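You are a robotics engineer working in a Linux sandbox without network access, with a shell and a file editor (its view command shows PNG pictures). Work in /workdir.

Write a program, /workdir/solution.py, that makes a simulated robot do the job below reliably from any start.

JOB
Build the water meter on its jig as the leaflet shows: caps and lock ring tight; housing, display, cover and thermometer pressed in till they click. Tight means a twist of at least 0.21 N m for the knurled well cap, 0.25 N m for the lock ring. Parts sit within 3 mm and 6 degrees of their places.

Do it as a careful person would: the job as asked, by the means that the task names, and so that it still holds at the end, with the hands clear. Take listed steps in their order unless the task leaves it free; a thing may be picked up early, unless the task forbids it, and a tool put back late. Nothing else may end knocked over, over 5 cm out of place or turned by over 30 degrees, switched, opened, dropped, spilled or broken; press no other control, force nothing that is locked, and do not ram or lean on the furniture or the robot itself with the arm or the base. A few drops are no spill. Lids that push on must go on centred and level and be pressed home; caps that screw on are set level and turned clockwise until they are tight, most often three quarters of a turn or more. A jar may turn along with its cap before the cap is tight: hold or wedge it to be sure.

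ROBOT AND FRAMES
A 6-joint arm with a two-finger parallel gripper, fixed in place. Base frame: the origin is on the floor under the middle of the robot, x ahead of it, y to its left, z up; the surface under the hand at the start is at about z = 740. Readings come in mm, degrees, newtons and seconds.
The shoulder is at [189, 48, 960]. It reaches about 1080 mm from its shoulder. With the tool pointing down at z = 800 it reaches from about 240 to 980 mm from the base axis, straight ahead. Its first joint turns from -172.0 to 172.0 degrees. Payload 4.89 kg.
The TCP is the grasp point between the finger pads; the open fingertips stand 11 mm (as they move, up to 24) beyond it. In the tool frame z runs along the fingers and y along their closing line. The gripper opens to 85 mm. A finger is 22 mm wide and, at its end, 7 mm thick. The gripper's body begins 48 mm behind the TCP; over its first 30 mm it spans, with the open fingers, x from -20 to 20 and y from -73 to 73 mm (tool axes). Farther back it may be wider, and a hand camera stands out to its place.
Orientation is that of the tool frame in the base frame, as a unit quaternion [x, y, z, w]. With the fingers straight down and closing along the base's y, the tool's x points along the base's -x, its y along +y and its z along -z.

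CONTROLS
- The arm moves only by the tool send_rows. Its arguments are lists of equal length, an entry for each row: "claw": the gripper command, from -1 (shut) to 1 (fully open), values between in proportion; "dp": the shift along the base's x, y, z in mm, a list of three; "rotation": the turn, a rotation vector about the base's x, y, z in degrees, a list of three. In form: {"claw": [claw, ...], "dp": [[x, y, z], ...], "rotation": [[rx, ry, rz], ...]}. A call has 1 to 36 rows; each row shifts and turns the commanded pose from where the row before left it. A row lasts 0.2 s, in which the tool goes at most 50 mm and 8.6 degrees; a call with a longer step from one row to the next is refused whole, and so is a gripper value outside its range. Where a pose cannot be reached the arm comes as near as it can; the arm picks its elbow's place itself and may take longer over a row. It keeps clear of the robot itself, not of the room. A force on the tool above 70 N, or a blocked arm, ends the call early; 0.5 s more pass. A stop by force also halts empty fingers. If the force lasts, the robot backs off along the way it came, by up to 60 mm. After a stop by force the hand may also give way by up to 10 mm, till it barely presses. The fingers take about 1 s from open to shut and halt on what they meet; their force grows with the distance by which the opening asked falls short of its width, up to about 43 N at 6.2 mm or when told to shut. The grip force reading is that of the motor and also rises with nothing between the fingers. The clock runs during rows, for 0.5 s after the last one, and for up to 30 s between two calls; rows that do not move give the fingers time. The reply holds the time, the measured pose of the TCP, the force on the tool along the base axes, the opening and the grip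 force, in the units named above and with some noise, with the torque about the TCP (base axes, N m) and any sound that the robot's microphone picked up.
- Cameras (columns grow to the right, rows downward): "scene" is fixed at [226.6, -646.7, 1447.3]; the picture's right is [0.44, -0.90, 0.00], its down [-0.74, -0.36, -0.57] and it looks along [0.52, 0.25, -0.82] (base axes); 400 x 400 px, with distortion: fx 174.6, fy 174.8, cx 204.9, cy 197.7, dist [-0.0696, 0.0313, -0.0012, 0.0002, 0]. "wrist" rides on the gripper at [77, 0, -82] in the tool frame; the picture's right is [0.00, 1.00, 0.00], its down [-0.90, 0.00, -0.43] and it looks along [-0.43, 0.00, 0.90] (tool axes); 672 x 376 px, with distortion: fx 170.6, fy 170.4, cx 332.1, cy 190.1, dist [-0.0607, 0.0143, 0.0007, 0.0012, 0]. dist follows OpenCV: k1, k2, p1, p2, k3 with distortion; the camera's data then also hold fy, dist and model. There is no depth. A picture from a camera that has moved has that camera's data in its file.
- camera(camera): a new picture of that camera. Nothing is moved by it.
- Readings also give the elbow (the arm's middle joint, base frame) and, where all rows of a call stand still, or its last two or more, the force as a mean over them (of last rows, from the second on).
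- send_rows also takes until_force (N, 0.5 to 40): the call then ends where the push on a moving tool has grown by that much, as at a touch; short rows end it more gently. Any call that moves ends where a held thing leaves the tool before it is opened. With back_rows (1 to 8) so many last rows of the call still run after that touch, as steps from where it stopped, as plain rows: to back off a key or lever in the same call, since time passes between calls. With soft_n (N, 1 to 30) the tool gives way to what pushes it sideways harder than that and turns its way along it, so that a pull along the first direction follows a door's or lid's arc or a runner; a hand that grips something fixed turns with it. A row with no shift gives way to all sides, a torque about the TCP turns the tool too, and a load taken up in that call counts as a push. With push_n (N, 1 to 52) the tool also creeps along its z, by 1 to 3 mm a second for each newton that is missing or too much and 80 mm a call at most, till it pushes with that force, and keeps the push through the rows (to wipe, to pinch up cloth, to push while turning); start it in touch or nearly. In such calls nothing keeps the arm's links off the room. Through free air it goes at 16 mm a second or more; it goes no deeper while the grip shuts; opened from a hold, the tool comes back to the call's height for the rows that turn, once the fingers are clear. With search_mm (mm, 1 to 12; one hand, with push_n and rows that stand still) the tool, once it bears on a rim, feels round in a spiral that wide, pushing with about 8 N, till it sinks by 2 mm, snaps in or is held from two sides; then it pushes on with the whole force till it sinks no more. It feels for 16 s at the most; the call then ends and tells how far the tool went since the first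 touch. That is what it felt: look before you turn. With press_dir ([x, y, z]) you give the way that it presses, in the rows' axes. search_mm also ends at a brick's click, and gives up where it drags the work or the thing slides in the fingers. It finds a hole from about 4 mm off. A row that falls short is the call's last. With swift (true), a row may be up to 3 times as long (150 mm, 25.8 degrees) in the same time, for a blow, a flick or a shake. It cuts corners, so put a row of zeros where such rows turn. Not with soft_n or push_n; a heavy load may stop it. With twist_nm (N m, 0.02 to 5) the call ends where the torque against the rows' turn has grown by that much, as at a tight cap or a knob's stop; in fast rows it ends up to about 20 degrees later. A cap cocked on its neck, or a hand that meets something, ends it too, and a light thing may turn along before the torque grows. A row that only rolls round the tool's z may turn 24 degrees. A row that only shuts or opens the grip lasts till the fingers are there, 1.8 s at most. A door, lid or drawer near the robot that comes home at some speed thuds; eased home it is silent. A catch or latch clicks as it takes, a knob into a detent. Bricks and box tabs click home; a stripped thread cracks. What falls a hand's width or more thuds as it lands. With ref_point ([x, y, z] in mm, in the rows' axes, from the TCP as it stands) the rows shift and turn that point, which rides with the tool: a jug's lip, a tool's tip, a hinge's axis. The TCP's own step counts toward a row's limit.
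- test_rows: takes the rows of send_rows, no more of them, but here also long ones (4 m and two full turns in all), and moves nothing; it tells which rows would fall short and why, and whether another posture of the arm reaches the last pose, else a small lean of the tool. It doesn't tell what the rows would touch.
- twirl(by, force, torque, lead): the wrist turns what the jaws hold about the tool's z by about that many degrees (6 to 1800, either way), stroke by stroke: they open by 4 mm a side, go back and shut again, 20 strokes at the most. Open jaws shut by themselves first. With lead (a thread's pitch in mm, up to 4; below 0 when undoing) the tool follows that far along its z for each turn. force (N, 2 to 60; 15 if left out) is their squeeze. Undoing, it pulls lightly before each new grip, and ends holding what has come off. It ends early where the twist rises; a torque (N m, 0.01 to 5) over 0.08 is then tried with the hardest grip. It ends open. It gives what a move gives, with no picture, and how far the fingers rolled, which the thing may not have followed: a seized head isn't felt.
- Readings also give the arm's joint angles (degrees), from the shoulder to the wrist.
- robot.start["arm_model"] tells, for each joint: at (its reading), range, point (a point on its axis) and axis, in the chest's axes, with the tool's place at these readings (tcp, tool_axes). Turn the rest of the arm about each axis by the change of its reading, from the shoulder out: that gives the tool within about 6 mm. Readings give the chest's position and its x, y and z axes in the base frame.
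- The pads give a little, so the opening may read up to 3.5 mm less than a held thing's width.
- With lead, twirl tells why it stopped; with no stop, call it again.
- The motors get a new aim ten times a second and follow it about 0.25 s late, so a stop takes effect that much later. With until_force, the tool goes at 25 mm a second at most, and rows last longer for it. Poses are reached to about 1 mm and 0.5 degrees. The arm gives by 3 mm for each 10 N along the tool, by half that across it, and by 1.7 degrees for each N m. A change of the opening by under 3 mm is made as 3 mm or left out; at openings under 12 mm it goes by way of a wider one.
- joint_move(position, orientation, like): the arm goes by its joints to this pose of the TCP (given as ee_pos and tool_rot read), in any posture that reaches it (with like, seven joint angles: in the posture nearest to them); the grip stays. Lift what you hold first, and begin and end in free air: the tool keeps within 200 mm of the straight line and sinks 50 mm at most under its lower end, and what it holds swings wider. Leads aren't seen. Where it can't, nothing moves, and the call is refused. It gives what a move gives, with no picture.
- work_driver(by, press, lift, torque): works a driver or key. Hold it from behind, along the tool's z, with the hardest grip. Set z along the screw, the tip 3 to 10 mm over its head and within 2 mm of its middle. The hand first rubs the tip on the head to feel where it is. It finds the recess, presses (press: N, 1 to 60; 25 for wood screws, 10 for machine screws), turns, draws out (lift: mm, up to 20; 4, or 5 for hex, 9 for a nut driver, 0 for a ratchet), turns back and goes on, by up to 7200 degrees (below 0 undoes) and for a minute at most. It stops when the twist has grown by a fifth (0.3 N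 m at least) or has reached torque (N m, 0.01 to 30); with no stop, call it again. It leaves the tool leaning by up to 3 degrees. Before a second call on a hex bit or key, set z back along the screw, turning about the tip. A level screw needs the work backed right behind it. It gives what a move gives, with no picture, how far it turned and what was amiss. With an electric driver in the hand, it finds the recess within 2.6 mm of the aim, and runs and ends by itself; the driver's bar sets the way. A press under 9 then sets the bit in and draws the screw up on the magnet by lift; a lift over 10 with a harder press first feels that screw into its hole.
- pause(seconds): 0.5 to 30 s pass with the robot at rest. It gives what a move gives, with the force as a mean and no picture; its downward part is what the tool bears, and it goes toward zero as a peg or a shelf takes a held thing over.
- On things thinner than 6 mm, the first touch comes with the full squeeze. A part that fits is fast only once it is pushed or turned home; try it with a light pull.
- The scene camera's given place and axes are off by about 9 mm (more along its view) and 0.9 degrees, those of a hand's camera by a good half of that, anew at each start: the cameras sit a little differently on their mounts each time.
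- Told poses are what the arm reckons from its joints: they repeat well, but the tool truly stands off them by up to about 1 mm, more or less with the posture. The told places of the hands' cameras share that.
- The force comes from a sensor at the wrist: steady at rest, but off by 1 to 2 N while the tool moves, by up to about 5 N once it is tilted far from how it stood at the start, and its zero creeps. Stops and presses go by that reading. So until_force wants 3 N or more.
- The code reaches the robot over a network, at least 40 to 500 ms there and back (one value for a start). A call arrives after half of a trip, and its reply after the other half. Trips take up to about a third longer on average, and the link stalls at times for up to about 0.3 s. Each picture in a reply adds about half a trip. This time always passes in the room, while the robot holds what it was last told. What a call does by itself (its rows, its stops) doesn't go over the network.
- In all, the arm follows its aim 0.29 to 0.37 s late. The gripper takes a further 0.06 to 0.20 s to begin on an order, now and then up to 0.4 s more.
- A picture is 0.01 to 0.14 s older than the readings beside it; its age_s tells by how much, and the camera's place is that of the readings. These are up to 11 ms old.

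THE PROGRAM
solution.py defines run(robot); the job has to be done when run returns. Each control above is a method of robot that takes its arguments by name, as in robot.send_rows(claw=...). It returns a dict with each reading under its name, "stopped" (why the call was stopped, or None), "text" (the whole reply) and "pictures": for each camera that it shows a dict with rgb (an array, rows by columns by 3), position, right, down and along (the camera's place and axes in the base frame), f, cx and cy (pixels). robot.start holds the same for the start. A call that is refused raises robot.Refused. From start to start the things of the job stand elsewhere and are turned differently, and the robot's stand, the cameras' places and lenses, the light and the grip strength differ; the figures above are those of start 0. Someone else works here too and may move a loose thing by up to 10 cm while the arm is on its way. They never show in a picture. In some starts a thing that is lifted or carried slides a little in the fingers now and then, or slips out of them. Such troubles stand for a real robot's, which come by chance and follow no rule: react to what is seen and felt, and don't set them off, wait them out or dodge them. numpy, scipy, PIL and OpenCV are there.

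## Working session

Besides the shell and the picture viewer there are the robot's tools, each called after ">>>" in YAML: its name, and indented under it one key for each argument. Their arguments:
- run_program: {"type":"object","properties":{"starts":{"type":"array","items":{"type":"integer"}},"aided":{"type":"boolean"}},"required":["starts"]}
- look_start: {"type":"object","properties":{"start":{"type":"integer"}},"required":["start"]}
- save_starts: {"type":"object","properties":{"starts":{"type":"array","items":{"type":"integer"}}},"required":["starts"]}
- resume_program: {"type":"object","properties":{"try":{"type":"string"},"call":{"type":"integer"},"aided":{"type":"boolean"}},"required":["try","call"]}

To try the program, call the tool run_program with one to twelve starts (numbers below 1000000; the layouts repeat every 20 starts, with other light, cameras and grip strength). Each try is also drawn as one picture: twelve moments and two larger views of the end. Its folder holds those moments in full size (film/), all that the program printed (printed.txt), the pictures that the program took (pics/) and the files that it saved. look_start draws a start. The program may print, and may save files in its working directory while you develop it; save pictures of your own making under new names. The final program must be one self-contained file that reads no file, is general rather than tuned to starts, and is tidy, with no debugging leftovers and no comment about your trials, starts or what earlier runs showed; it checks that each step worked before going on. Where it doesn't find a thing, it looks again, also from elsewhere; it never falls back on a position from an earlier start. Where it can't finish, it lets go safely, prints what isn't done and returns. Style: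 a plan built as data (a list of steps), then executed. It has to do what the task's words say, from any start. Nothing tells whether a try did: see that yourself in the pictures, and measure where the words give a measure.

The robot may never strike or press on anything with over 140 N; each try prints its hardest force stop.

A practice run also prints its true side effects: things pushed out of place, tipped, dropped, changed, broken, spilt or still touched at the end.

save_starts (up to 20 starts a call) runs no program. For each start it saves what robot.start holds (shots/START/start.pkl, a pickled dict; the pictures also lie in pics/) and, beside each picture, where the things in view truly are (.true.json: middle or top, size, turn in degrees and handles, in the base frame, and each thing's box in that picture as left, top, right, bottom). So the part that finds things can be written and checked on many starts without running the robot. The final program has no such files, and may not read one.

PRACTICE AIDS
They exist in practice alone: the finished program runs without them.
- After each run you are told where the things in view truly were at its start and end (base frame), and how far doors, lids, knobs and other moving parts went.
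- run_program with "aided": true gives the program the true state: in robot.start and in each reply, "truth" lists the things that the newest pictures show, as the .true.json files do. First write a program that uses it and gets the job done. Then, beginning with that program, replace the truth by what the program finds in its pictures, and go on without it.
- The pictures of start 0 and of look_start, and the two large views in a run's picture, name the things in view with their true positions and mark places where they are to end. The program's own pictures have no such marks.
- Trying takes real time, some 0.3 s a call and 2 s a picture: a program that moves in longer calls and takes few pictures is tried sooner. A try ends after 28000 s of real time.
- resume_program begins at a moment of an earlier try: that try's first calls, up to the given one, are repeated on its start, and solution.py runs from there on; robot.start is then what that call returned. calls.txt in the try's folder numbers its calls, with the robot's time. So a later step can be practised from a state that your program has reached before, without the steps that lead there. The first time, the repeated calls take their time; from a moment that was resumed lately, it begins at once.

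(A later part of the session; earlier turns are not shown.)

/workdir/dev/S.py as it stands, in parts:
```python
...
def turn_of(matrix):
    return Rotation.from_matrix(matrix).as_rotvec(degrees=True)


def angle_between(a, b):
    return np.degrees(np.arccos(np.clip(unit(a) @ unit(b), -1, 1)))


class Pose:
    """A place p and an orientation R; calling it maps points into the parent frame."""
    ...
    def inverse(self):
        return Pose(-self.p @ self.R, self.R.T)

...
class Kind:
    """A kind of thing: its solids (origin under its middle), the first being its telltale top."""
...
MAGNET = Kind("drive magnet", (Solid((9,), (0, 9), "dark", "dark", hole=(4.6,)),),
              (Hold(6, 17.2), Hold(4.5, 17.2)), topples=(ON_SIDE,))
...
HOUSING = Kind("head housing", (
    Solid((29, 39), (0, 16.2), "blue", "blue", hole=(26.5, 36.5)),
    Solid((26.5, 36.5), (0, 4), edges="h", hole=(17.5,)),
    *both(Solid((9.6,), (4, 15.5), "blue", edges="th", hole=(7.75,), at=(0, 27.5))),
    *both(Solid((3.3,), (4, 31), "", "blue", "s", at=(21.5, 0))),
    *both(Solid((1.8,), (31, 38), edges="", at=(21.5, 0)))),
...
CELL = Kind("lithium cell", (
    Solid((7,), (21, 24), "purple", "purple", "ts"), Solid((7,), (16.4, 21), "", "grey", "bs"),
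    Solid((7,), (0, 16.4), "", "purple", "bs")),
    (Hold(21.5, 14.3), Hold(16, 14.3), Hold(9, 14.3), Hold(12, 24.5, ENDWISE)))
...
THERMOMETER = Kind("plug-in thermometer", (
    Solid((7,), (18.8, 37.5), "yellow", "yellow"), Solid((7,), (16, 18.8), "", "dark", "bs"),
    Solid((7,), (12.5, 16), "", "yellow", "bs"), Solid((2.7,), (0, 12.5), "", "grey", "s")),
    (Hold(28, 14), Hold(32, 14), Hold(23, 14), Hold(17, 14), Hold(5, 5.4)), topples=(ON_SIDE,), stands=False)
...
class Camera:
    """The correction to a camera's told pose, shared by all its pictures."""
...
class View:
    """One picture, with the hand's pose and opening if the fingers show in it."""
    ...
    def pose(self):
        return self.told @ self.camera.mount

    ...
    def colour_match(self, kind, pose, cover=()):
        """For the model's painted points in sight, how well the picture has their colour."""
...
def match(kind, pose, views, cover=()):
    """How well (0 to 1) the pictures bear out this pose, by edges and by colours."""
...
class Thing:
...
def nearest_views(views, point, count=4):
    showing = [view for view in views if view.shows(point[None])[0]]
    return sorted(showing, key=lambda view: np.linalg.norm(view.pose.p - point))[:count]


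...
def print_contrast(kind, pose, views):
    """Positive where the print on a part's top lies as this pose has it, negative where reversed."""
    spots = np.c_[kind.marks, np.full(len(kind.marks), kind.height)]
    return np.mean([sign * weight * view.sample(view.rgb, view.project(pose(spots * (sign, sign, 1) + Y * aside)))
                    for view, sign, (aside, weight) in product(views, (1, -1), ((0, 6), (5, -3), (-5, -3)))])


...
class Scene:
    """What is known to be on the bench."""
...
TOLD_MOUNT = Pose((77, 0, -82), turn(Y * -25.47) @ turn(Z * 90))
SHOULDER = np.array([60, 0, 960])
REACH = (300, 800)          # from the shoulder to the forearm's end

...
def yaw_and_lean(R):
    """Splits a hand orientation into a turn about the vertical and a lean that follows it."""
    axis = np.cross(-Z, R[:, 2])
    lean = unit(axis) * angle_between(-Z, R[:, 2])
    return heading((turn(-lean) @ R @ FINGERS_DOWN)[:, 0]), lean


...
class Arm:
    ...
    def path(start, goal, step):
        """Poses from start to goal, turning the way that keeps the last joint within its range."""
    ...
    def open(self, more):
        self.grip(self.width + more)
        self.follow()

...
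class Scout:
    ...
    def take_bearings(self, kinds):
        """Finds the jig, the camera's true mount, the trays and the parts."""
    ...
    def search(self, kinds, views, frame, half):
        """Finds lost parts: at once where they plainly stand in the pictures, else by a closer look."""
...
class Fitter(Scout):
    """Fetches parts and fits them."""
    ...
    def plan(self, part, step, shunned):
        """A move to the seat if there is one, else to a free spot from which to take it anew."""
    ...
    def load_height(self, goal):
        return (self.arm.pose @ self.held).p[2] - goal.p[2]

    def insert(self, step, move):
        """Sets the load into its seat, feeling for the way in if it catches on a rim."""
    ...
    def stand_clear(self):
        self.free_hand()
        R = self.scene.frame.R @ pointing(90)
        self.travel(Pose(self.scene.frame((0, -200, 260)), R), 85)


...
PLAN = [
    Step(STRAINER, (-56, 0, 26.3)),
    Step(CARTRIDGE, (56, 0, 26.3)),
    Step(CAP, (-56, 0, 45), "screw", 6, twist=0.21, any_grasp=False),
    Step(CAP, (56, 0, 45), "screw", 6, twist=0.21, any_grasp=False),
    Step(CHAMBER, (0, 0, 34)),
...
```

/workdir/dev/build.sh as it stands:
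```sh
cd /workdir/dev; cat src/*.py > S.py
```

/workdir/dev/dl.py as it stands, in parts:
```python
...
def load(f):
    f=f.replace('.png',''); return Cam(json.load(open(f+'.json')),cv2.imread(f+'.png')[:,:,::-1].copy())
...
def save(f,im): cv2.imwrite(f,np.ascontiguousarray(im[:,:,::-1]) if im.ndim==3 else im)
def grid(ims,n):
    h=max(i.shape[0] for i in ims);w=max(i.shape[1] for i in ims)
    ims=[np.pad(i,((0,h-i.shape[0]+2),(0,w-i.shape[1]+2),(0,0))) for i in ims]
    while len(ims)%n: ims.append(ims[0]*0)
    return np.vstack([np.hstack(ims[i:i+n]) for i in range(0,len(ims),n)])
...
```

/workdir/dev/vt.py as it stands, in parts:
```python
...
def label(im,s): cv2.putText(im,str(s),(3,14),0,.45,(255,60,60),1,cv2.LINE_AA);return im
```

```bash
cd /workdir/dev; sed -i 's/^REACH = (300, 800)/REACH = (190, 800)/' src/e_arm.py; sh build.sh; export OMP_NUM_THREADS=1; (python t6.py 1 3 14 > o1.txt 2>&1 & python t6.py 11 17 > o2.txt 2>&1; wait); cat o1.txt o2.txt
cat > tr.py <<'E'
"""Tracing harness: runs the built program (S.py) and logs to trace.txt / meta.pkl in the try's folder."""
import sys,os,time,pickle,functools,traceback
import numpy as np
np.set_printoptions(precision=1,suppress=True,linewidth=250)
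def install(S,robot):
    out=open('trace.txt','w',buffering=1); st=dict(depth=0,r=robot.start,n=0,tag='',F=None,truth=[],meta=[],over=[]); t0=time.time()
    def log(*a): print(' '*st['depth']+' '.join(map(str,a)),file=out)
    def fr(): return st['F'].scene.frame if st['F'] and st['F'].scene else S.Pose()
    def fmt(x,base=True):
        if isinstance(x,S.Find): return f'<{x.kind.name} {x.score:.2f} {fmt(x.pose,base)}>'
        if isinstance(x,S.Pose):
            if not base: return f'{x.p} rot{S.turn_of(x.R@st["F"].held.R.T)}'
            q=fr().inverse@x; return f'{q.p} y{q.yaw:.0f} t{q.tilt:.1f}'
        if isinstance(x,S.Move):
            if not x.grasp: return 'none'
            h=lambda s:f'lean{S.angle_between(s.hand.R[:,2],-S.Z):.0f} yaw{S.wrap(S.yaw_and_lean(s.hand.R)[0]+45):.0f} +{s.opening-x.grasp.width:.0f}'
            return f'c{x.cost:.1f} g{x.grasp.cost:.1f} w{x.grasp.width} [{h(x.pick)}]->[{h(x.place)}]'
        if type(x) is tuple: return ' '.join(fmt(y,base) for y in x)
        return str(x)
    class Spy:
        Refused=robot.Refused; start=robot.start
        def __getattr__(s,n):
            def f(**kw):
                r=getattr(robot,n)(**kw); st['n']+=1
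                if n=='camera':
                    st['truth']=r.get('truth') or []; F=st['F']
                    st['meta'].append(dict(n=st['n'],tag=st['tag'],width=st['r']['width'],truth=st['truth'],fits=[]))
                    k=st.get('kind')
                    tt=[f"{fr().inverse(t['centre'])[:2]}{np.array(t['foot_top_z'])-740} y{S.wrap(t['yaw']+135):.0f} t{t['tilt']}" for t in st['truth'] if k and t['name']==k.name]
                    log(f'#{st["n"]} pic',*(['TRUE']+tt if tt else []))
                else:
                    st['r']=r; o={k:v for k,v in kw.items() if k not in('claw','dp','rotation','press_dir')}
                    ex=[l[:110] for l in r['text'].split('\n') if l.startswith('heard') or 'reach' in l or 'search' in l or 'felt' in l or 'sank' in l]
                    log(f'#{st["n"]} t{r["clock"]} {len(kw["dp"])}r',*[f'{k}={v:.3g}' for k,v in o.items()],fr().inverse(r['ee_pos']),'F',np.array(r['ft_force']),'Tz',r['ft_torque'][2],'w',r['width'],'q',round(r['joint angles'][6]),('STOP '+r['stopped'][11:62]) if r['stopped'] else '',*ex)
                return r
            return f
    def wrap(cls,name,enter=True,show=False,base=True):
        g=getattr(cls,name)
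        @functools.wraps(g)
        def f(self,*a,**k):
            if isinstance(self,S.Scout): st['F']=self
            old=st['tag']
            if name=='install': st['kind']=a[0].kind; log('==',a[0].kind.name,f'real {time.time()-t0:.0f}')
            elif enter: log(name); st['tag']=(st.get('kind') and st['kind'].name.split()[-1] or '')+' '+name
            st['depth']+=1
            try: r=g(self,*a,**k)
            except S.Trouble as e:
                if not getattr(e,'seen',0): log('!!',e); e.seen=1
                raise
            finally: st['depth']-=1; st['tag']=old
            if show: log(name,'->',fmt(r,base))
            if isinstance(r,S.Find) and st['meta']: st['meta'][-1]['fits'].append((r.kind.name,r.pose.p,r.pose.R,base))
            if name=='take_bearings':
                m=self.arm.wrist_camera.mount; log('jig',self.scene.jig.pose.p,self.scene.jig.pose.yaw,'mount',m.p,S.turn_of(m.R).round(2),'leaflet',fmt(self.scene.fixtures[0].pose))
                for p in self.scene.parts: log('part',p.kind.name,fmt(p.pose))
            if name in('lower',): log('height',round(self.load_height(a[0]),1))
            if name in('take_bearings','install'): dump()
            return r
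        setattr(cls,name,f)
    def dump():
        F=st['F']; m=F.arm.wrist_camera.mount
        pickle.dump(dict(meta=st['meta'],mount=(m.p,m.R),jig=F.scene and (F.scene.jig.pose.p,F.scene.jig.pose.R)),open('meta.pkl','wb'))
        if F.scene:
            th=lambda L:[(t.kind.name,t.kind.solids,t.pose and (t.pose.p,t.pose.R),t.seated) for t in L]
            pickle.dump(dict(mount=(m.p,m.R),jig=(F.scene.jig.pose.p,F.scene.jig.pose.R),trays=th(F.scene.trays),fixtures=th(F.scene.fixtures),parts=th(F.scene.parts)),open(f'state_{st["n"]:04d}.pkl','wb'))
    for n in('take_bearings','look_round','search','search_bench'): wrap(S.Scout,n)
    for n in('install','pick','lower','insert','park','screw','click','check','stand_clear'): wrap(S.Fitter,n)
    for n in('plan','sight_in_seat','tighten'): wrap(S.Fitter,n,False,True)
    wrap(S.Fitter,'sight_in_hand',False,True,False)
    j=S.Scene.judged
    def judged(self,kind,pose,views,slack,without=None):
        r=j(self,kind,pose,views,slack,without)
        if without is not None and st['tag'].endswith('pick'):
            log('hover',fmt(r),'moved',r.pose.p-pose.p,*(['print',round(S.print_contrast(kind,r.pose,views),3)] if kind.marks else [])); st['meta'][-1]['fits'].append((kind.name,r.pose.p,r.pose.R,True))
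        return r
    S.Scene.judged=judged
    asg=S.Scene.assign
    def assign(self,finds,least):
        before={id(p) for p in self.parts if p.pose}; asg(self,finds,least)
        got=[p for p in self.parts if p.pose and id(p) not in before]
        log(f'assign>{least:.2f}',*[f'{p.kind.name.split()[-1]}:{[f.score for f in finds if f.pose is p.pose][0]:.2f}' for p in got])
        if len({f.kind for f in finds})==1:
            for f in sorted(finds,key=lambda f:-f.score)[:3]: log('   ',fmt(f))
    S.Scene.assign=assign
    return Spy(),st,dump
def restore(S,F,path):
    d=pickle.load(open(path,'rb')); K={k.name:k for k in vars(S).values() if isinstance(k,S.Kind)}
    F.arm.wrist_camera.mount=S.Pose(*d['mount']); F.scene=S.Scene(S.Pose(*d['jig']))
    th=lambda L:[S.Thing(K.get(n) or S.Kind(n,sol),p and S.Pose(*p),None,seated) for n,sol,p,seated in L]
    F.scene.trays,F.scene.fixtures,F.scene.parts=th(d['trays']),th(d['fixtures']),th(d['parts'])
def runner(plan=None,state=None):
    """plan: function(start, PLAN) -> steps to do; state: a state file to take up from"""
    def run(robot):
        import S
        spy,st,dump=install(S,robot)
        start=int(os.getcwd().split('start')[-1].split('/')[0])
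        try:
            if plan or state:
                F=S.Fitter(spy); st['F']=F
                if state: restore(S,F,state)
                else: F.take_bearings([s.kind for s in S.PLAN])
                for step in (plan(start,S.PLAN) if plan else S.PLAN[sum(p.seated for p in F.scene.parts):]): F.install(step)
                F.stand_clear()
            else: S.run(spy)
        finally:
            if st['F']: dump()
    return run
E
cat > ../solution.py <<'E'
import sys; sys.path.insert(0,'/workdir/dev')
import tr
run=tr.runner(lambda start,P:[P[1],P[3],P[16]])
E
```

```text
1 | 15 | s | magnet [c6.7 g2.3 lean0/0 yaw-75/15 +7/10 2.4s] | ring [c3.6 g0.0 lean0/0 yaw-90/15 +14/7 1.2s] | thermometer [c12.9 g6.1 lean44/45 yaw38/60 +14/14 2.9s]
3 | 5 | s | thermometer [c14.0 g6.1 lean44/45 yaw74/59 +14/14 1.9s]
14 | 6 | s | block [c4.1 g0.9 lean0/0 yaw16/0 +7/14 0.2s] | thermometer [c13.0 g4.6 lean51/45 yaw-101/75 +14/14 1.6s]
11 | 15 | s | magnet [c6.8 g2.3 lean0/0 yaw45/15 +7/10 2.4s] | thermometer [c12.5 g4.6 lean45/45 yaw-30/60 +14/10 2.5s]
17 | 14 | s | thermometer NONE
```

>>> run_program:
  starts: [1,0]
  aided: true

```text
start 1: the program ran to its end; ended at 420 s after 144 calls; force stops 0; side effects: none; picture: runs/015_start1/film.png
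truly, at the start (base frame, mm): non-return cartridge middle [602.0, -33.0, 759.0], turned -100.0 degrees; measuring chamber middle [740.0, -84.0, 763.0], turned -132.0 degrees; impeller middle [813.0, 32.0, 771.0], turned 117.0 degrees; drive magnet middle [472.0, -295.0, 748.0], turned -31.0 degrees; bowl seal middle [799.0, 106.0, 752.0], turned -132.0 degrees; sealing bell middle [739.0, 39.0, 759.0], turned -132.0 degrees; shield ring middle [426.0, -199.0, 746.0], turned 56.0 degrees; lithium cell middle [315.0, -470.0, 757.0], turned 142.0 degrees; meter circuit board middle [299.0, -401.0, 759.0], turned -135.0 degrees; knurled well cap middle [863.0, -21.0, 755.0], turned -58.0 degrees; knurled well cap middle [628.0, 49.0, 751.0], turned 61.0 degrees; lock ring middle [678.0, -27.0, 756.0], turned -132.0 degrees; head housing middle [461.0, -439.0, 763.0], turned -135.0 degrees; display block middle [345.0, -296.0, 752.0], turned -135.0 degrees; head cover middle [387.0, -489.0, 764.0], turned -135.0 degrees; plug-in thermometer middle [447.0, -325.0, 751.0], turned -107.0 degrees
truly, at the end (base frame, mm): measuring chamber middle [740.0, -84.0, 763.0], turned -132.0 degrees; impeller middle [813.0, 32.0, 771.0], turned 117.0 degrees; drive magnet middle [472.0, -295.0, 748.0], turned -31.0 degrees; bowl seal middle [799.0, 106.0, 752.0], turned -132.0 degrees; sealing bell middle [739.0, 39.0, 759.0], turned -132.0 degrees; shield ring middle [426.0, -199.0, 746.0], turned 56.0 degrees; lithium cell middle [315.0, -470.0, 757.0], turned 142.0 degrees; lithium cell middle [271.0, -313.0, 753.0], turned -156.0 degrees; meter circuit board middle [299.0, -401.0, 759.0], turned -135.0 degrees; knurled well cap middle [592.0, -269.0, 796.0], turned -156.0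 degrees; knurled well cap middle [628.0, 49.0, 751.0], turned 61.0 degrees; lock ring middle [678.0, -27.0, 756.0], turned -132.0 degrees; head housing middle [461.0, -439.0, 763.0], turned -135.0 degrees; display block middle [345.0, -296.0, 752.0], turned -135.0 degrees; head cover middle [381.0, -460.0, 764.0], turned -135.0 degrees; plug-in thermometer middle [575.0, -287.0, 803.0], turned -156.0 degrees

start 0: the program ran to its end; ended at 471 s after 162 calls; force stops 0; side effects: none; picture: runs/015_start0/film.png
truly, at the start (base frame, mm): mesh strainer middle [765.0, -237.0, 763.0], turned 34.0 degrees; non-return cartridge middle [814.0, -144.0, 763.0], turned -62.0 degrees; measuring chamber middle [698.0, -52.0, 763.0], turned -89.0 degrees; impeller middle [800.0, -98.0, 771.0], turned -8.0 degrees; drive magnet middle [340.0, -431.0, 748.0], turned -34.0 degrees; sealing bell middle [900.0, -139.0, 759.0], turned 39.0 degrees; shield ring middle [342.0, -505.0, 750.0], turned 55.0 degrees; lithium cell middle [331.0, -559.0, 757.0], turned 44.0 degrees; lithium cell middle [471.0, -413.0, 753.0], turned 48.0 degrees; meter circuit board middle [263.0, -547.0, 759.0], turned -136.0 degrees; knurled well cap middle [865.0, -72.0, 755.0], turned -118.0 degrees; knurled well cap middle [792.0, -203.0, 755.0], turned 45.0 degrees; lock ring middle [648.0, -121.0, 756.0], turned -138.0 degrees; head housing middle [414.0, -574.0, 763.0], turned -136.0 degrees; display block middle [475.0, -488.0, 752.0], turned 98.0 degrees; head cover middle [350.0, -637.0, 764.0], turned -136.0 degrees
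truly, at the end (base frame, mm): measuring chamber middle [698.0, -52.0, 763.0], turned -89.0 degrees; impeller middle [800.0, -98.0, 771.0], turned -8.0 degrees; drive magnet middle [340.0, -431.0, 748.0], turned -34.0 degrees; bowl seal middle [782.0, -1.0, 752.0], turned -138.0 degrees; sealing bell middle [900.0, -139.0, 759.0], turned 39.0 degrees; shield ring middle [342.0, -505.0, 750.0], turned 55.0 degrees; lithium cell middle [331.0, -559.0, 757.0], turned 44.0 degrees; lithium cell middle [471.0, -413.0, 753.0], turned 48.0 degrees; meter circuit board middle [263.0, -547.0, 759.0], turned -136.0 degrees; knurled well cap middle [593.0, -411.0, 796.0], turned -128.0 degrees; knurled well cap middle [792.0, -203.0, 755.0], turned 45.0 degrees; lock ring middle [648.0, -121.0, 756.0], turned -138.0 degrees; head housing middle [414.0, -574.0, 763.0], turned -136.0 degrees; display block middle [475.0, -488.0, 752.0], turned 98.0 degrees; head cover middle [350.0, -637.0, 764.0], turned -136.0 degrees; plug-in thermometer middle [576.0, -429.0, 803.0], turned -120.0 degrees
```

```bash
cd /workdir; cut -c1-200 runs/015_start1/trace.txt | grep -v "^ *#[0-9]* t.* [0-9]*r \[.*w 8[45]" | grep -v "pic$"
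```

```text
take_bearings
 search
  assign>0.50 strainer:0.55 cartridge:0.62 cap:0.67 cap:0.66 chamber:0.80 impeller:0.55 seal:0.65 bell:0.66 ring:0.79 ring:0.61 board:0.68 block:0.78 cover:0.62 holder:0.70
  look_round
  assign>0.40 magnet:0.52
      <drive magnet 0.52 [159.7 -67.6   4. ] y0 t0.0>
      <drive magnet 0.26 [ 137.4 -106.6    8.6] y179 t97.5>
      <drive magnet 0.23 [137.5 -60.8   8.8] y180 t97.5>
  assign>0.22
      <drive magnet 0.52 [159.7 -67.6   4. ] y0 t0.0>
      <drive magnet 0.26 [ 137.4 -106.6    8.6] y179 t97.5>
      <drive magnet 0.23 [137.5 -60.8   8.8] y180 t97.5>
  look_round
  assign>0.40 housing:0.41
      <head housing 0.41 [268.9  26.5   4. ] y-0 t0.0>
      <head housing 0.12 [279.2  16.8   4. ] y90 t0.0>
      <head housing 0.12 [258.6  16.8   4. ] y90 t0.0>
  assign>0.22
      <head housing 0.41 [268.9  26.5   4. ] y-0 t0.0>
      <head housing 0.12 [279.2  16.8   4. ] y90 t0.0>
      <head housing 0.12 [258.6  16.8   4. ] y90 t0.0>
  look_round
  assign>0.40 cell:0.41
      <lithium cell 0.41 [394.7 -54.9   4. ] y-0 t0.0>
      <lithium cell 0.35 [394.9 -54.    4.6] y-0 t4.1>
      <lithium cell 0.20 [394.8 -55.8  28.6] y-0 t175.7>
  look_round
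  assign>0.40 cell:0.45
      <lithium cell 0.45 [ 314.6 -197.1    0. ] y-0 t0.0>
      <lithium cell 0.41 [394.7 -54.9   4. ] y-0 t0.0>
      <lithium cell 0.38 [ 314.1 -196.3    0.1] y0 t3.4>
  assign>0.22
      <lithium cell 0.45 [ 314.6 -197.1    0. ] y-0 t0.0>
      <lithium cell 0.41 [394.7 -54.9   4. ] y-0 t0.0>
      <lithium cell 0.38 [ 314.1 -196.3    0.1] y0 t3.4>
  look_round
  assign>0.40 thermometer:0.44
      <plug-in thermometer 0.44 [211.5 -78.2  11.9] y-53 t90.7>
      <plug-in thermometer 0.26 [178.3 -33.3  10.2] y-53 t87.4>
  assign>0.22
      <plug-in thermometer 0.44 [211.5 -78.2  11.9] y-53 t90.7>
      <plug-in thermometer 0.26 [178.3 -33.3  10.2] y-53 t87.4>
 search_bench
jig [ 632.5 -228.9  740. ] -134.98339073847959 mount [-0.  -2.  -8.3] [-0.2  0.2 -0.2] leaflet [ 38.  132.3  -0. ] y-1 t63.0
part mesh strainer [-245.2   74.8    4. ] y0 t0.0
part non-return cartridge [-118.4 -160.7   -0. ] y-0 t0.0
part knurled well cap [-310.5   15.5    4. ] y-0 t0.0
part knurled well cap [-194.2 -200.5   -0. ] y-0 t0.0
part measuring chamber [-179.5  -27.3    4. ] y0 t0.0
part impeller [-312.1  -57.6    4. ] y-0 t0.0
part bowl seal [-355.1 -119.7   10. ] y0 t0.0
part drive magnet [159.7 -67.6   4. ] y0 t0.0
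part sealing bell [-265.5 -115.4    4. ] y-0 t0.0
part lock ring [-175.6 -111.1    4. ] y-0 t0.0
part shield ring [ 124.8 -167.5    0. ] y-0 t0.0
part head housing [268.9  26.5   4. ] y-0 t0.0
part lithium cell [394.7 -54.9   4. ] y-0 t0.0
part lithium cell [ 314.6 -197.1    0. ] y-0 t0.0
part meter circuit board [ 356.8 -114.7   14. ] y-0 t0.0
part display block [ 249.9 -156.8    4. ] y-0 t0.0
part plug-in thermometer [211.5 -78.2  11.9] y-53 t90.7
part head cover [356.9  10.    4. ] y0 t0.0
part thermometer holder [ 192.2 -138.9    4. ] y0 t0.0
== non-return cartridge real 439
 plan -> c0.6 g0.0 w14.7 [lean0 yaw30 +14]->[lean0 yaw90 +14] True
 pick
  #62 t202.9 11r [-118.5 -160.2   87. ] F [-0.3 -0.9 -0.3] Tz 0.0 w 28.4 q -3 
  #63 t204.4 2r [-118.5 -159.8   80. ] F [ 0.3 -0.3  0.4] Tz -0.01 w 28.4 q -3 
  #64 pic TRUE [-117. -160.][ 0. 38.] y35 t0
  hover <non-return cartridge 0.55 [-118.2 -160.7   -0. ] y-0 t0.0> moved [-0.1 -0.1 -0. ]
  #65 t206.6 2r [-118.  -160.4   64.1] F [ 0.1 -0.3  0.7] Tz 0.0 w 28.4 q -3 
  #66 t208.3 3r until_force=5 [-118.  -160.7   53.4] F [ 0.2 -0.3  0.9] Tz 0.0 w 28.4 q -3 
  #67 t210.4 3r [-118.1 -160.8   53.4] F [ 0.1 -0.7  0.8] Tz -0.01 w 14.8 q -3 
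   #68 pic TRUE [-118.4 -160. ][ 0. 38.] y35 t1
  sight_in_hand -> <non-return cartridge 0.67 [-0.7 -0.2 53.4] rot[ 0. -0.  0.]>
 insert
  lower
   #69 t213.0 3r [-118.1 -160.7  113.9] F [ 0.2 -0.4 -0.2] Tz -0.02 w 14.8 q -3 
   #70 t216.1 10r [ 57.2  -0.  128.1] F [ 0.1  0.2 -0.2] Tz 0.01 w 14.8 q -84 
   #71 t217.7 2r [ 56.    0.3 122.2] F [-0.2 -0.5  0. ] Tz -0.01 w 14.8 q -84 
   #72 pic TRUE [56.3  0.4][ 68. 107.] y95 t1
   sight_in_hand -> <non-return cartridge 0.54 [-0.8 -0.2 53.9] rot[ 0. -0.  0.]>
   sight_in_hand -> <non-return cartridge 0.55 [-1.  -0.2 53.9] rot[ 0.  -0.4  0. ]>
   #73 t220.1 2r [ 56.8  -0.2 108.2] F [ 0.  -0.8  0.6] Tz -0.01 w 14.8 q -85 
   #74 t224.5 17r until_force=4 [57.1  0.2 79.3] F [ 0.5 -0.8  0.8] Tz 0.0 w 14.8 q -85 STOP row 17: the force on the tool changed by as much as
  height -0.9
 #75 t226.6 3r [56.6 -0.8 79.4] F [ 0.  -0.6  0.6] Tz 0.0 w 28.4 q -85 
 check
  #76 t228.4 3r [ 56.6  -0.8 124.6] F [ 0.1 -0.5 -0.1] Tz -0.02 w 28.4 q -85 
  #77 pic TRUE [56.3  0.4][26. 64.] y96 t0
  sight_in_seat -> <non-return cartridge 0.37 [55.5 -0.1 27.2] y-0 t1.2>
== knurled well cap real 517
 plan -> c0.2 g0.0 w30.6 [lean0 yaw30 +14]->[lean0 yaw-45 +14] True
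 pick
  #78 t233.4 14r [-309.7   15.    85.3] F [-0.2 -1.4 -0.2] Tz -0.01 w 44.4 q 4 
  #79 t234.9 2r [-310.3   15.3   66.2] F [ 0.4 -0.4  0.6] Tz 0.0 w 44.4 q 4 
  #80 pic TRUE [-310.    16.1][ 4. 26.] y77 t0 [-193.4 -199.6][ 0. 23.] y-164 t0
  hover <knurled well cap 0.63 [-310.6   15.6    4. ] y-0 t0.0> moved [ 0.1 -0.   0. ]
  #81 t237.1 2r [-310.8   15.5   51.2] F [ 0.3 -0.6  0.6] Tz 0.01 w 44.4 q 4 
  #82 t238.8 3r until_force=5 [-310.8   15.8   41.3] F [ 0.2 -0.4  0.7] Tz 0.01 w 44.4 q 4 
  #83 t241.1 3r [-310.7   15.8   41.2] F [ 0.  -1.   0.7] Tz 0.0 w 30.8 q 4 
   #84 pic TRUE [-310.7   15.4][ 4. 26.] y77 t0 [-193.4 -199.6][ 0. 23.] y-164 t0
  sight_in_hand -> <knurled well cap 0.78 [-0.1  0.2 37.2] rot[-0. -0. -0.]>
 insert
  lower
   #85 t243.6 3r [-310.8   15.7   98.4] F [ 0.2 -0.8 -1. ] Tz -0.03 w 30.8 q 4 
   #86 t247.5 14r [ 56.6   0.2 117.7] F [ 0.2 -0.7 -0.4] Tz 0.0 w 30.8 q 51 
   #87 pic TRUE [57.7  0.4][ 81. 103.] y2 t0 [-193.4 -199.6][ 0. 23.] y-164 t0
   sight_in_hand -> <knurled well cap 0.67 [ 0.   0.2 36.7] rot[-0.  0.  0.]>
   sight_in_hand -> <knurled well cap 0.68 [ 0.4  0.2 36.1] rot[-0.  -1.3 -0. ]>
   #88 t250.0 2r [ 56.4   0.2 103.3] F [ 0.  -0.5  0. ] Tz 0.01 w 30.8 q 51 
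   #89 t252.9 14r until_force=4 [56.3  0.  87.7] F [ 0.3 -0.3  0.9] Tz -0.01 w 30.8 q 51 STOP row 10: the force on the tool changed by as much as
  height 6.0
 screw
  #90 t255.7 8r push_n=5 soft_n=1 [56.3  0.  87.6] F [ 0.1 -0.5  3.4] Tz 0.02 w 30.8 q 51 
  #91 t258.8 10r twist_nm=0.2 [56.3  0.3 87.2] F [ 0.5 -0.7  3.1] Tz 0.03 w 30.8 q 130 
  #92 t260.7 3r [56.6  0.2 86.3] F [ 0.6 -0.5  0.5] Tz 0.0 w 39.6 q 130 
  #93 t268.9 35r [56.4 -0.1 86.2] F [ 0.3 -0.4  0.5] Tz 0.01 w 39.6 q -135 
  #94 t271.1 3r [56.5 -0.2 86.3] F [ 0.  -0.3  0.4] Tz 0.01 w 30.4 q -135 
  #95 t279.2 34r twist_nm=0.2 [56.8  0.1 84.9] F [-1.9 -2.   0.3] Tz 0.03 w 30.4 q 133 
  #96 t281.3 3r [56.4  0.2 86.1] F [ 0.4 -0.2  0.4] Tz -0.01 w 39.6 q 133 
  #97 t289.5 35r [56.2 -0.2 86.1] F [ 0.4 -0.4  0.4] Tz -0.01 w 39.6 q -135 
  #98 t291.8 3r [56.4 -0.2 86.2] F [-0.1 -0.1  0.6] Tz -0.01 w 30.8 q -135 
  #99 t300.1 34r twist_nm=0.2 [57.  -0.3 84.9] F [-1.9 -2.1  0.4] Tz 0.04 w 30.8 q 134 
  #100 t302.4 3r [55.9 -0.  85.9] F [ 0.2 -0.2  0.4] Tz 0.0 w 39.6 q 134 
  #101 t310.5 35r [55.8 -0.3 85.9] F [ 0.4 -0.8  0.4] Tz 0.01 w 39.6 q -135 
  #102 t313.2 3r [56.1 -0.5 86. ] F [-1.4 -0.6  0.2] Tz 0.0 w 30.8 q -135 
  #103 t321.1 34r twist_nm=0.2 [57.1 -0.2 84.5] F [-2.3 -2.1  0.4] Tz 0.04 w 30.8 q 134 
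  #104 t323.0 3r [56.4  0.  85.8] F [ 0.5 -0.3  0.7] Tz 0.0 w 39.6 q 134 
  #105 t331.2 35r [56.2 -0.2 82.4] F [ 0.5 -0.6  0.4] Tz 0.0 w 39.6 q -135 
  #106 t333.6 3r [56.4 -0.2 83.2] F [ 0.1 -0.5  0.4] Tz 0.01 w 30.8 q -135 
  #107 t339.9 34r twist_nm=0.2 [56.9  0.3 82. ] F [0.2 0.6 0.5] Tz -0.24 w 30.8 q 64 STOP row 27: the torque grew by the amount asked; the co
   #108 t341.6 3r [56.9  0.3 82. ] F [ 1.2 -0.6  0.2] Tz 0.15 w 30.8 q 64 
   #109 t343.3 3r [56.9  0.3 82. ] F [ 0.7 -0.6  0.5] Tz 0.19 w 30.8 q 67 
   #110 t345.1 3r [56.9  0.3 82. ] F [-0.2 -0.1  1.1] Tz 0.22 w 30.8 q 69 
   #111 t346.8 3r [56.9  0.3 82. ] F [-0.5  0.4  1.8] Tz 0.24 w 30.8 q 72 
   #112 t348.5 3r [56.8  0.2 82. ] F [ 2.  -1.5  0.8] Tz 0.28 w 30.8 q 74 
   #113 t350.2 3r [56.8  0.2 82. ] F [-1.2  0.8  2.1] Tz 0.3 w 30.8 q 77 
   #114 t352.0 3r [56.8  0.2 82. ] F [-1.   0.4  1.9] Tz 0.33 w 30.8 q 79 
   #115 t353.7 3r [56.7  0.2 82. ] F [ 1.9 -1.6  0.4] Tz 0.33 w 30.8 q 82 
   #116 t355.4 3r [56.7  0.2 82. ] F [0.3 0.  0.3] Tz 0.35 w 30.8 q 84 
   #117 t357.1 3r [57.1  0.2 81.9] F [ 0.5 -0.8  0.4] Tz 0.39 w 30.8 q 87 
   #118 t358.9 3r [56.9  0.1 81.9] F [ 1.8 -1.3  0.4] Tz 0.33 w 30.8 q 89 
   #119 t360.6 3r [56.9  0.1 81.9] F [0.  0.1 1.8] Tz 0.34 w 30.8 q 92 
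  tighten -> True
  #120 t362.5 3r [56.9  0.1 81.9] F [ 0.9 -0.6  0.5] Tz 0.01 w 39.6 q 92 
 check
  #121 t364.2 3r [ 56.9   0.5 127.3] F [ 0.6 -0.4  0.4] Tz -0.01 w 39.6 q 92 
  #122 pic TRUE [57.  -0.3][45. 68.] y-21 t0 [-193.4 -199.6][ 0. 23.] y-164 t0
  sight_in_seat -> <knurled well cap 0.46 [55.8 -0.4 47. ] y0 t1.0>
== plug-in thermometer real 925
 plan -> c14.1 g6.1 w14 [lean46 yaw37 +10]->[lean45 yaw60 +14] True
 pick
  #123 t374.1 23r [185.5 -44.6  87.8] F [ 2.2 -1.2 -1. ] Tz -0.15 w 23.7 q -26 
  #124 t375.6 2r [187.5 -44.8  61.9] F [ 1.6 -1.2 -1. ] Tz -0.16 w 23.7 q -26 
  hover <plug-in thermometer 0.46 [211.  -79.1  11.8] y-55 t90.4> moved [-0.3  1.  -0.1]
  #126 t377.9 2r [187.4 -45.3  46.6] F [ 1.6 -1.5 -1.5] Tz -0.18 w 23.7 q -25 
  #127 t379.8 4r until_force=5 [187.1 -45.3  31.3] F [ 1.7 -1.3 -0.7] Tz -0.16 w 23.7 q -25 
  #128 t382.1 3r [187.1 -45.3  31.4] F [ 1.7 -1.3 -0.6] Tz -0.17 w 14.0 q -25 
  sight_in_hand -> <plug-in thermometer 0.45 [14.3  0.2 43.3] rot[-0.  0.  0.]>
 insert
  lower
   #130 t384.8 3r [186.5 -44.9  92.3] F [ 1.7 -1.4 -1.7] Tz -0.19 w 14.0 q -25 
   #131 t389.2 16r [ 99.1  -9.9 124.5] F [ 3.2 -0.5  2.1] Tz 0.16 w 14.0 q -72 
   #132 pic TRUE [81.7  0.4][ 84. 121.] y-21 t2
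   sight_in_hand -> <plug-in thermometer 0.34 [14.2  0.2 43.7] rot[ 0.  0. -0.]>
   sight_in_hand -> <plug-in thermometer 0.36 [14.5  0.2 44. ] rot[ 0.  3. -0.]>
   #133 t391.9 2r [ 99.2 -10.  110.8] F [ 3.5 -0.5  2.4] Tz 0.17 w 14.0 q -72 
   #134 t395.2 16r until_force=4 [ 99.5 -10.4  93. ] F [ 3.6 -0.7  1.8] Tz 0.17 w 13.6 q -72 STOP row 12: the force on the tool changed by as much as
  height 8.3
  #135 t398.8 12r push_n=8.4 soft_n=1 [ 99.1 -10.2  86. ] F [3.1 0.1 7.1] Tz 0.19 w 13.6 q -72 
 click
  #136 t401.6 8r push_n=16.4 [ 99.4 -10.3  85.8] F [ 3.1  1.2 15.9] Tz 0.23 w 13.6 q -72 
  #137 t404.3 8r push_n=24.4 [ 99.7 -10.5  85.5] F [ 3.3  2.1 23.8] Tz 0.25 w 13.6 q -72 
  #138 t406.9 8r push_n=30.4 [ 99.8 -10.3  84.4] F [ 2.9  2.7 29. ] Tz 0.26 w 13.6 q -73  heard: snap
  #139 t409.7 8r push_n=4.4 [ 99.6 -10.3  84.8] F [3.8 0.  5.2] Tz 0.17 w 13.6 q -72 
  #140 t411.6 3r [ 99.6 -10.2  83.9] F [ 3.6 -1.   2.3] Tz 0.22 w 27.6 q -72 
 check
  #141 t413.3 3r [ 99.4 -10.  129.5] F [ 3.5 -0.8  1.9] Tz 0.17 w 27.6 q -72 
  #142 pic TRUE [81.7  0.4][45. 82.] y-21 t0
  sight_in_seat -> <plug-in thermometer 0.54 [80.2 -0.2 44.3] y0 t1.1>
stand_clear
 #143 t415.9 2r [ 99.4 -10.2 138.5] F [ 3.6 -0.9  2. ] Tz 0.19 w 27.6 q -72 
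```

```bash
cd /workdir; sed -n '/== plug/,$p' runs/015_start0/trace.txt | cut -c1-170 | grep -v "^ *#[0-9]* t.* [0-9]*r \[.*w 8[45]" | grep -v "pic$"; grep "assign" runs/015_start0/trace.txt | head -12; cat > dev/rv.py <<'E'
"""views of a try: load(run,start) -> dict n->View ; CLI: rv.py run start size n:kind ... (crops with the logged fits)"""
from vt import *
import sys,glob,json,re
KN={k.name:k for k in vars(S).values() if isinstance(k,Kind)}
def folder(run,start): return glob.glob(f'/workdir/runs/{int(run):03d}_start{start}')[0]
class Try:
    def __init__(s,run,start):
        s.d=folder(run,start); m=pickle.load(open(s.d+'/meta.pkl','rb')); s.cam=Camera(); s.cam.mount=Pose(*m['mount']); s.meta={e['n']:e for e in m['meta']}; s.jig=Pose(*m['jig'])
        s.files=sorted(f for f in glob.glob(s.d+'/pics/*_wrist.png') if not f.endswith('/000_wrist.png')); s.files.sort(key=lambda f:int(f.split('/')[-1].split('_')[0]))
        s.files=dict(zip(sorted(s.meta),s.files[-len(s.meta):] if len(s.files)>len(s.meta)+3 else s.files))
    def view(s,n):
        f=s.files[n]; d=json.load(open(f[:-3]+'json')); d['rgb']=cv2.imread(f)[:,:,::-1].copy()
        v=View(d,s.cam,None,s.meta[n]['width']); v.hand=v.told@TOLD_MOUNT.inverse; v.raw=d['rgb']; v.tag=s.meta[n]['tag']; v.n=n; return v
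    def scene(s,k=0):
        import tr
        class F: pass
        F.arm=F(); F.arm.wrist_camera=Camera(); tr.restore(S,F,sorted(glob.glob(s.d+'/state_*.pkl'))[k]); return F.scene
    def crop(s,n,size=100,px=220):
        v=s.view(n); fits=[(KN[k],Pose(p,R) if base else v.hand@Pose(p,R)) for k,p,R,base in s.meta[n]['fits'][:1]]
        P=fits[0][1](Z*fits[0][0].height/2) if fits else v.hand((0,0,60))
        return label(crop(v,P,size,size/px,fits,up=Z),f'{n} {v.tag}')
if __name__=='__main__':
    t=Try(*sys.argv[1:3]); pat=sys.argv[4]
    ns=[n for n,e in t.meta.items() if re.search(pat,f'#{n} '+e['tag'])]
    size=float(sys.argv[3])
    ims=[t.crop(n,size) if size else label(t.view(n).raw.copy(),f'{n} {t.meta[n]["tag"]}') for n in ns]
    dl.save('a.png',dl.grid(ims,min(len(ims),6 if size else 2)))
E
cd dev; python - <<'E'
from rv import *
ims=[]
for st in (1,0):
  t=Try(15,st); sc=t.scene(); V=[t.view(n) for n,e in t.meta.items() if 'look_round' in e['tag'] and n<70]
  for K,size in((HOUSING,110),(CELL,40),(THERMOMETER,55),(MAGNET,35)):
    p=[q for q in sc.parts if q.kind is K][0]
    for v in nearest_views(V,p.middle,3 if st else 1)[:2]:
        ims+= [crop(v,p.middle,size,size/220,up=Z),label(crop(v,p.middle,size,size/220,[(K,p.pose)],up=Z),'e%.2f c%.2f'%(match(K,p.pose,[v])/v.colour_match(K,p.pose).mean(),v.colour_match(K,p.pose).mean()))]
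dl.save('a.png',dl.grid(ims,6))
E
```

```text
== plug-in thermometer real 910
 plan -> c25.8 g9.8 w14 [lean32 yaw-71 +2]->[lean30 yaw70 +14] False
 pick
  #120 t377.5 16r [ 198.1 -186.1   89.6] F [ 0.5 -0.3 -0.4] Tz -0.09 w 16.8 q 58 
  #121 t379.1 2r [ 197.9 -186.1   63.7] F [ 1.1 -1.2 -0.1] Tz -0.15 w 16.8 q 59 
  #122 pic TRUE [ 201.4 -185.2][ 4. 18.] y103 t90
  hover <plug-in thermometer 0.27 [ 217.9 -180.1   12.8] y18 t92.5> moved [0.1 1.3 0.2]
  #123 t381.3 2r [ 197.  -186.4   48.4] F [ 0.4 -1.4  0.2] Tz -0.12 w 16.8 q 61 
  #124 t383.1 4r until_force=5 [ 197.1 -186.9   32.7] F [ 0.1 -0.7  0.1] Tz -0.08 w 16.8 q 60 
  #125 t385.2 3r [ 197.  -187.3   33. ] F [ 0.1 -1.3  0.4] Tz -0.09 w 14.1 q 60 
   #126 pic TRUE [ 202.1 -185.9][ 4. 18.] y106 t90
  sight_in_hand -> <plug-in thermometer 0.15 [-7.1 -0.  28.9] rot[-0. -0. -0.]>
 park
  lower
   #127 t387.7 3r [ 196.9 -186.9   91.3] F [ 0.4 -0.6 -0.1] Tz -0.09 w 14.1 q 60 
   #128 t394.2 27r [   0.2 -140.7   90.4] F [ 0.6  2.2 -2.5] Tz -0.07 w 14.1 q -81 
   #129 t396.0 3r [   1.7 -140.8   45.1] F [ 0.6  2.6 -1.7] Tz -0.09 w 14.1 q -82 
   #130 pic TRUE [  -1.5 -139.1][15. 31.] y156 t87
   sight_in_hand -> <plug-in thermometer 0.35 [-7.3 -0.3 26.2] rot[-0.  0. -0.]>
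   sight_in_hand -> <plug-in thermometer 0.55 [-9.4  0.  32.3] rot[ 0.   2.6 -0. ]>
   #131 t398.4 2r [   5.8 -142.2   32.6] F [ 1.1  2.9 -1.6] Tz -0.13 w 14.1 q -84 
   #132 t400.3 5r until_force=4 [   5.8 -142.3   28.9] F [ 1.5  2.4 -1.4] Tz -0.08 w 14.1 q -84 STOP row 5: the force on the tool changed by as much as 
  height -0.3
  #133 t402.4 3r [   5.8 -142.3   29. ] F [ 1.1  2.6 -2.3] Tz -0.1 w 28.5 q -84 
  look_round
   #134 t404.3 3r [   5.9 -142.    89.2] F [ 1.4  2.5 -2.4] Tz -0.09 w 28.5 q -84 
   #136 pic TRUE [   2.  -138.4][-2. 16.] y71 t90
   #138 pic TRUE [   2.  -138.4][-2. 16.] y71 t90
   #140 pic TRUE [   2.  -138.4][-2. 16.] y71 t90
  assign>0.22 thermometer:0.50
      <plug-in thermometer 0.50 [ -16.6 -132.2    8. ] y160 t90.2>
      <plug-in thermometer 0.20 [  36.6 -150.     6.8] y162 t88.0>
 plan -> c13.4 g6.1 w14 [lean45 yaw71 +14]->[lean45 yaw-59 +14] True
 pick
  #142 t427.4 4r [  23.4 -145.6   87.6] F [ 1.7  4.  -2.4] Tz -0.24 w 27.9 q -94 
  #143 t428.8 2r [  23.2 -146.    57.5] F [ 0.5  3.7 -2.3] Tz -0.26 w 27.9 q -94 
  #144 pic TRUE [   2.  -138.4][-2. 16.] y71 t90
  hover <plug-in thermometer 0.49 [ -17.6 -131.5    7.4] y-19 t89.3> moved [ 1.2  0.2 -0.6]
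  #145 t430.9 2r [  21.4 -145.2   42.9] F [ 1.3  2.7 -2.6] Tz -0.13 w 27.9 q -93 
  #146 t432.8 4r until_force=5 [  21.6 -145.    27.2] F [ 0.8  2.9 -2.5] Tz -0.19 w 27.6 q -93 
  #147 t435.0 3r [  21.6 -145.2   27.2] F [ 0.9  3.  -2.4] Tz -0.19 w 14.1 q -93 
   #148 pic TRUE [   2.  -138.4][-2. 16.] y72 t90
  sight_in_hand -> <plug-in thermometer 0.61 [-14.9   0.1  43.2] rot[0. 0. 0.]>
 insert
  lower
   #149 t437.5 3r [  21.6 -145.    89.2] F [ 1.2  3.4 -3.4] Tz -0.21 w 14.1 q -93 
   #150 t443.2 23r [ 98.5   9.6 124.1] F [ 0.3  2.3 -2.2] Tz -0.01 w 14.1 q 32 
   #151 pic TRUE [81.3 -1.3][ 85. 123.] y14 t1
   sight_in_hand -> <plug-in thermometer 0.51 [-14.9   0.2  43.2] rot[ 0. -0.  0.]>
   sight_in_hand -> <plug-in thermometer 0.59 [-17.4   0.1  44.4] rot[-0.  -3.5 -0. ]>
   #152 t445.6 2r [ 98.3   9.3 111.1] F [ 0.7  3.6 -1.6] Tz -0.01 w 14.1 q 32 
   #153 t449.7 16r until_force=4 [98.7 10.4 85. ] F [ 1.   2.  -1.4] Tz 0.05 w 14.1 q 32 STOP row 16: the force on the tool changed by as much as
  height 0.3
 click
  #154 t452.5 8r push_n=12.4 [99.  10.5 84.7] F [ 1.   3.6 13.6] Tz 0.0 w 14.1 q 32 
  #155 t455.1 8r push_n=20.4 [99.3 10.8 84.6] F [ 0.9  4.5 18.9] Tz 0.01 w 14.1 q 31 
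  #156 t457.8 8r push_n=26.4 [98.9 10.5 83.5] F [ 0.2  5.9 26.4] Tz 0.04 w 14.1 q 31  heard: snap
  #157 t460.6 8r push_n=1 [98.8 10.3 83.8] F [2.2 0.3 1.3] Tz -0.04 w 14.1 q 32 
  #158 t462.6 3r [98.5  9.6 81.8] F [ 0.4  2.3 -2.3] Tz -0.01 w 28.5 q 32 
 check
  #159 t464.3 3r [ 98.5   9.9 127.5] F [-0.4  2.6 -2.1] Tz -0.11 w 28.5 q 32 
  #160 pic TRUE [82.   0.8][45. 82.] y15 t0
  sight_in_seat -> <plug-in thermometer 0.31 [80.8 -0.7 42.7] y0 t0.4>
stand_clear
 #161 t466.5 2r [ 98.2   9.9 137. ] F [-0.8  3.3 -1.6] Tz -0.15 w 28.5 q 32 
  assign>0.50 strainer:0.59 cartridge:0.62 cap:0.61 cap:0.51 chamber:0.69 impeller:0.50 seal:0.65 bell:0.60 ring:0.70 ring:0.59 cell:0.50 board:0.52 block:0.79 cover:0.56 holder:0.62
  assign>0.40
  assign>0.40 magnet:0.51
  assign>0.22
  assign>0.40 housing:0.46
  assign>0.22
  assign>0.40 cell:0.47
  assign>0.22
  assign>0.40 thermometer:0.42
  assign>0.22
  assign>0.22 thermometer:0.50
```

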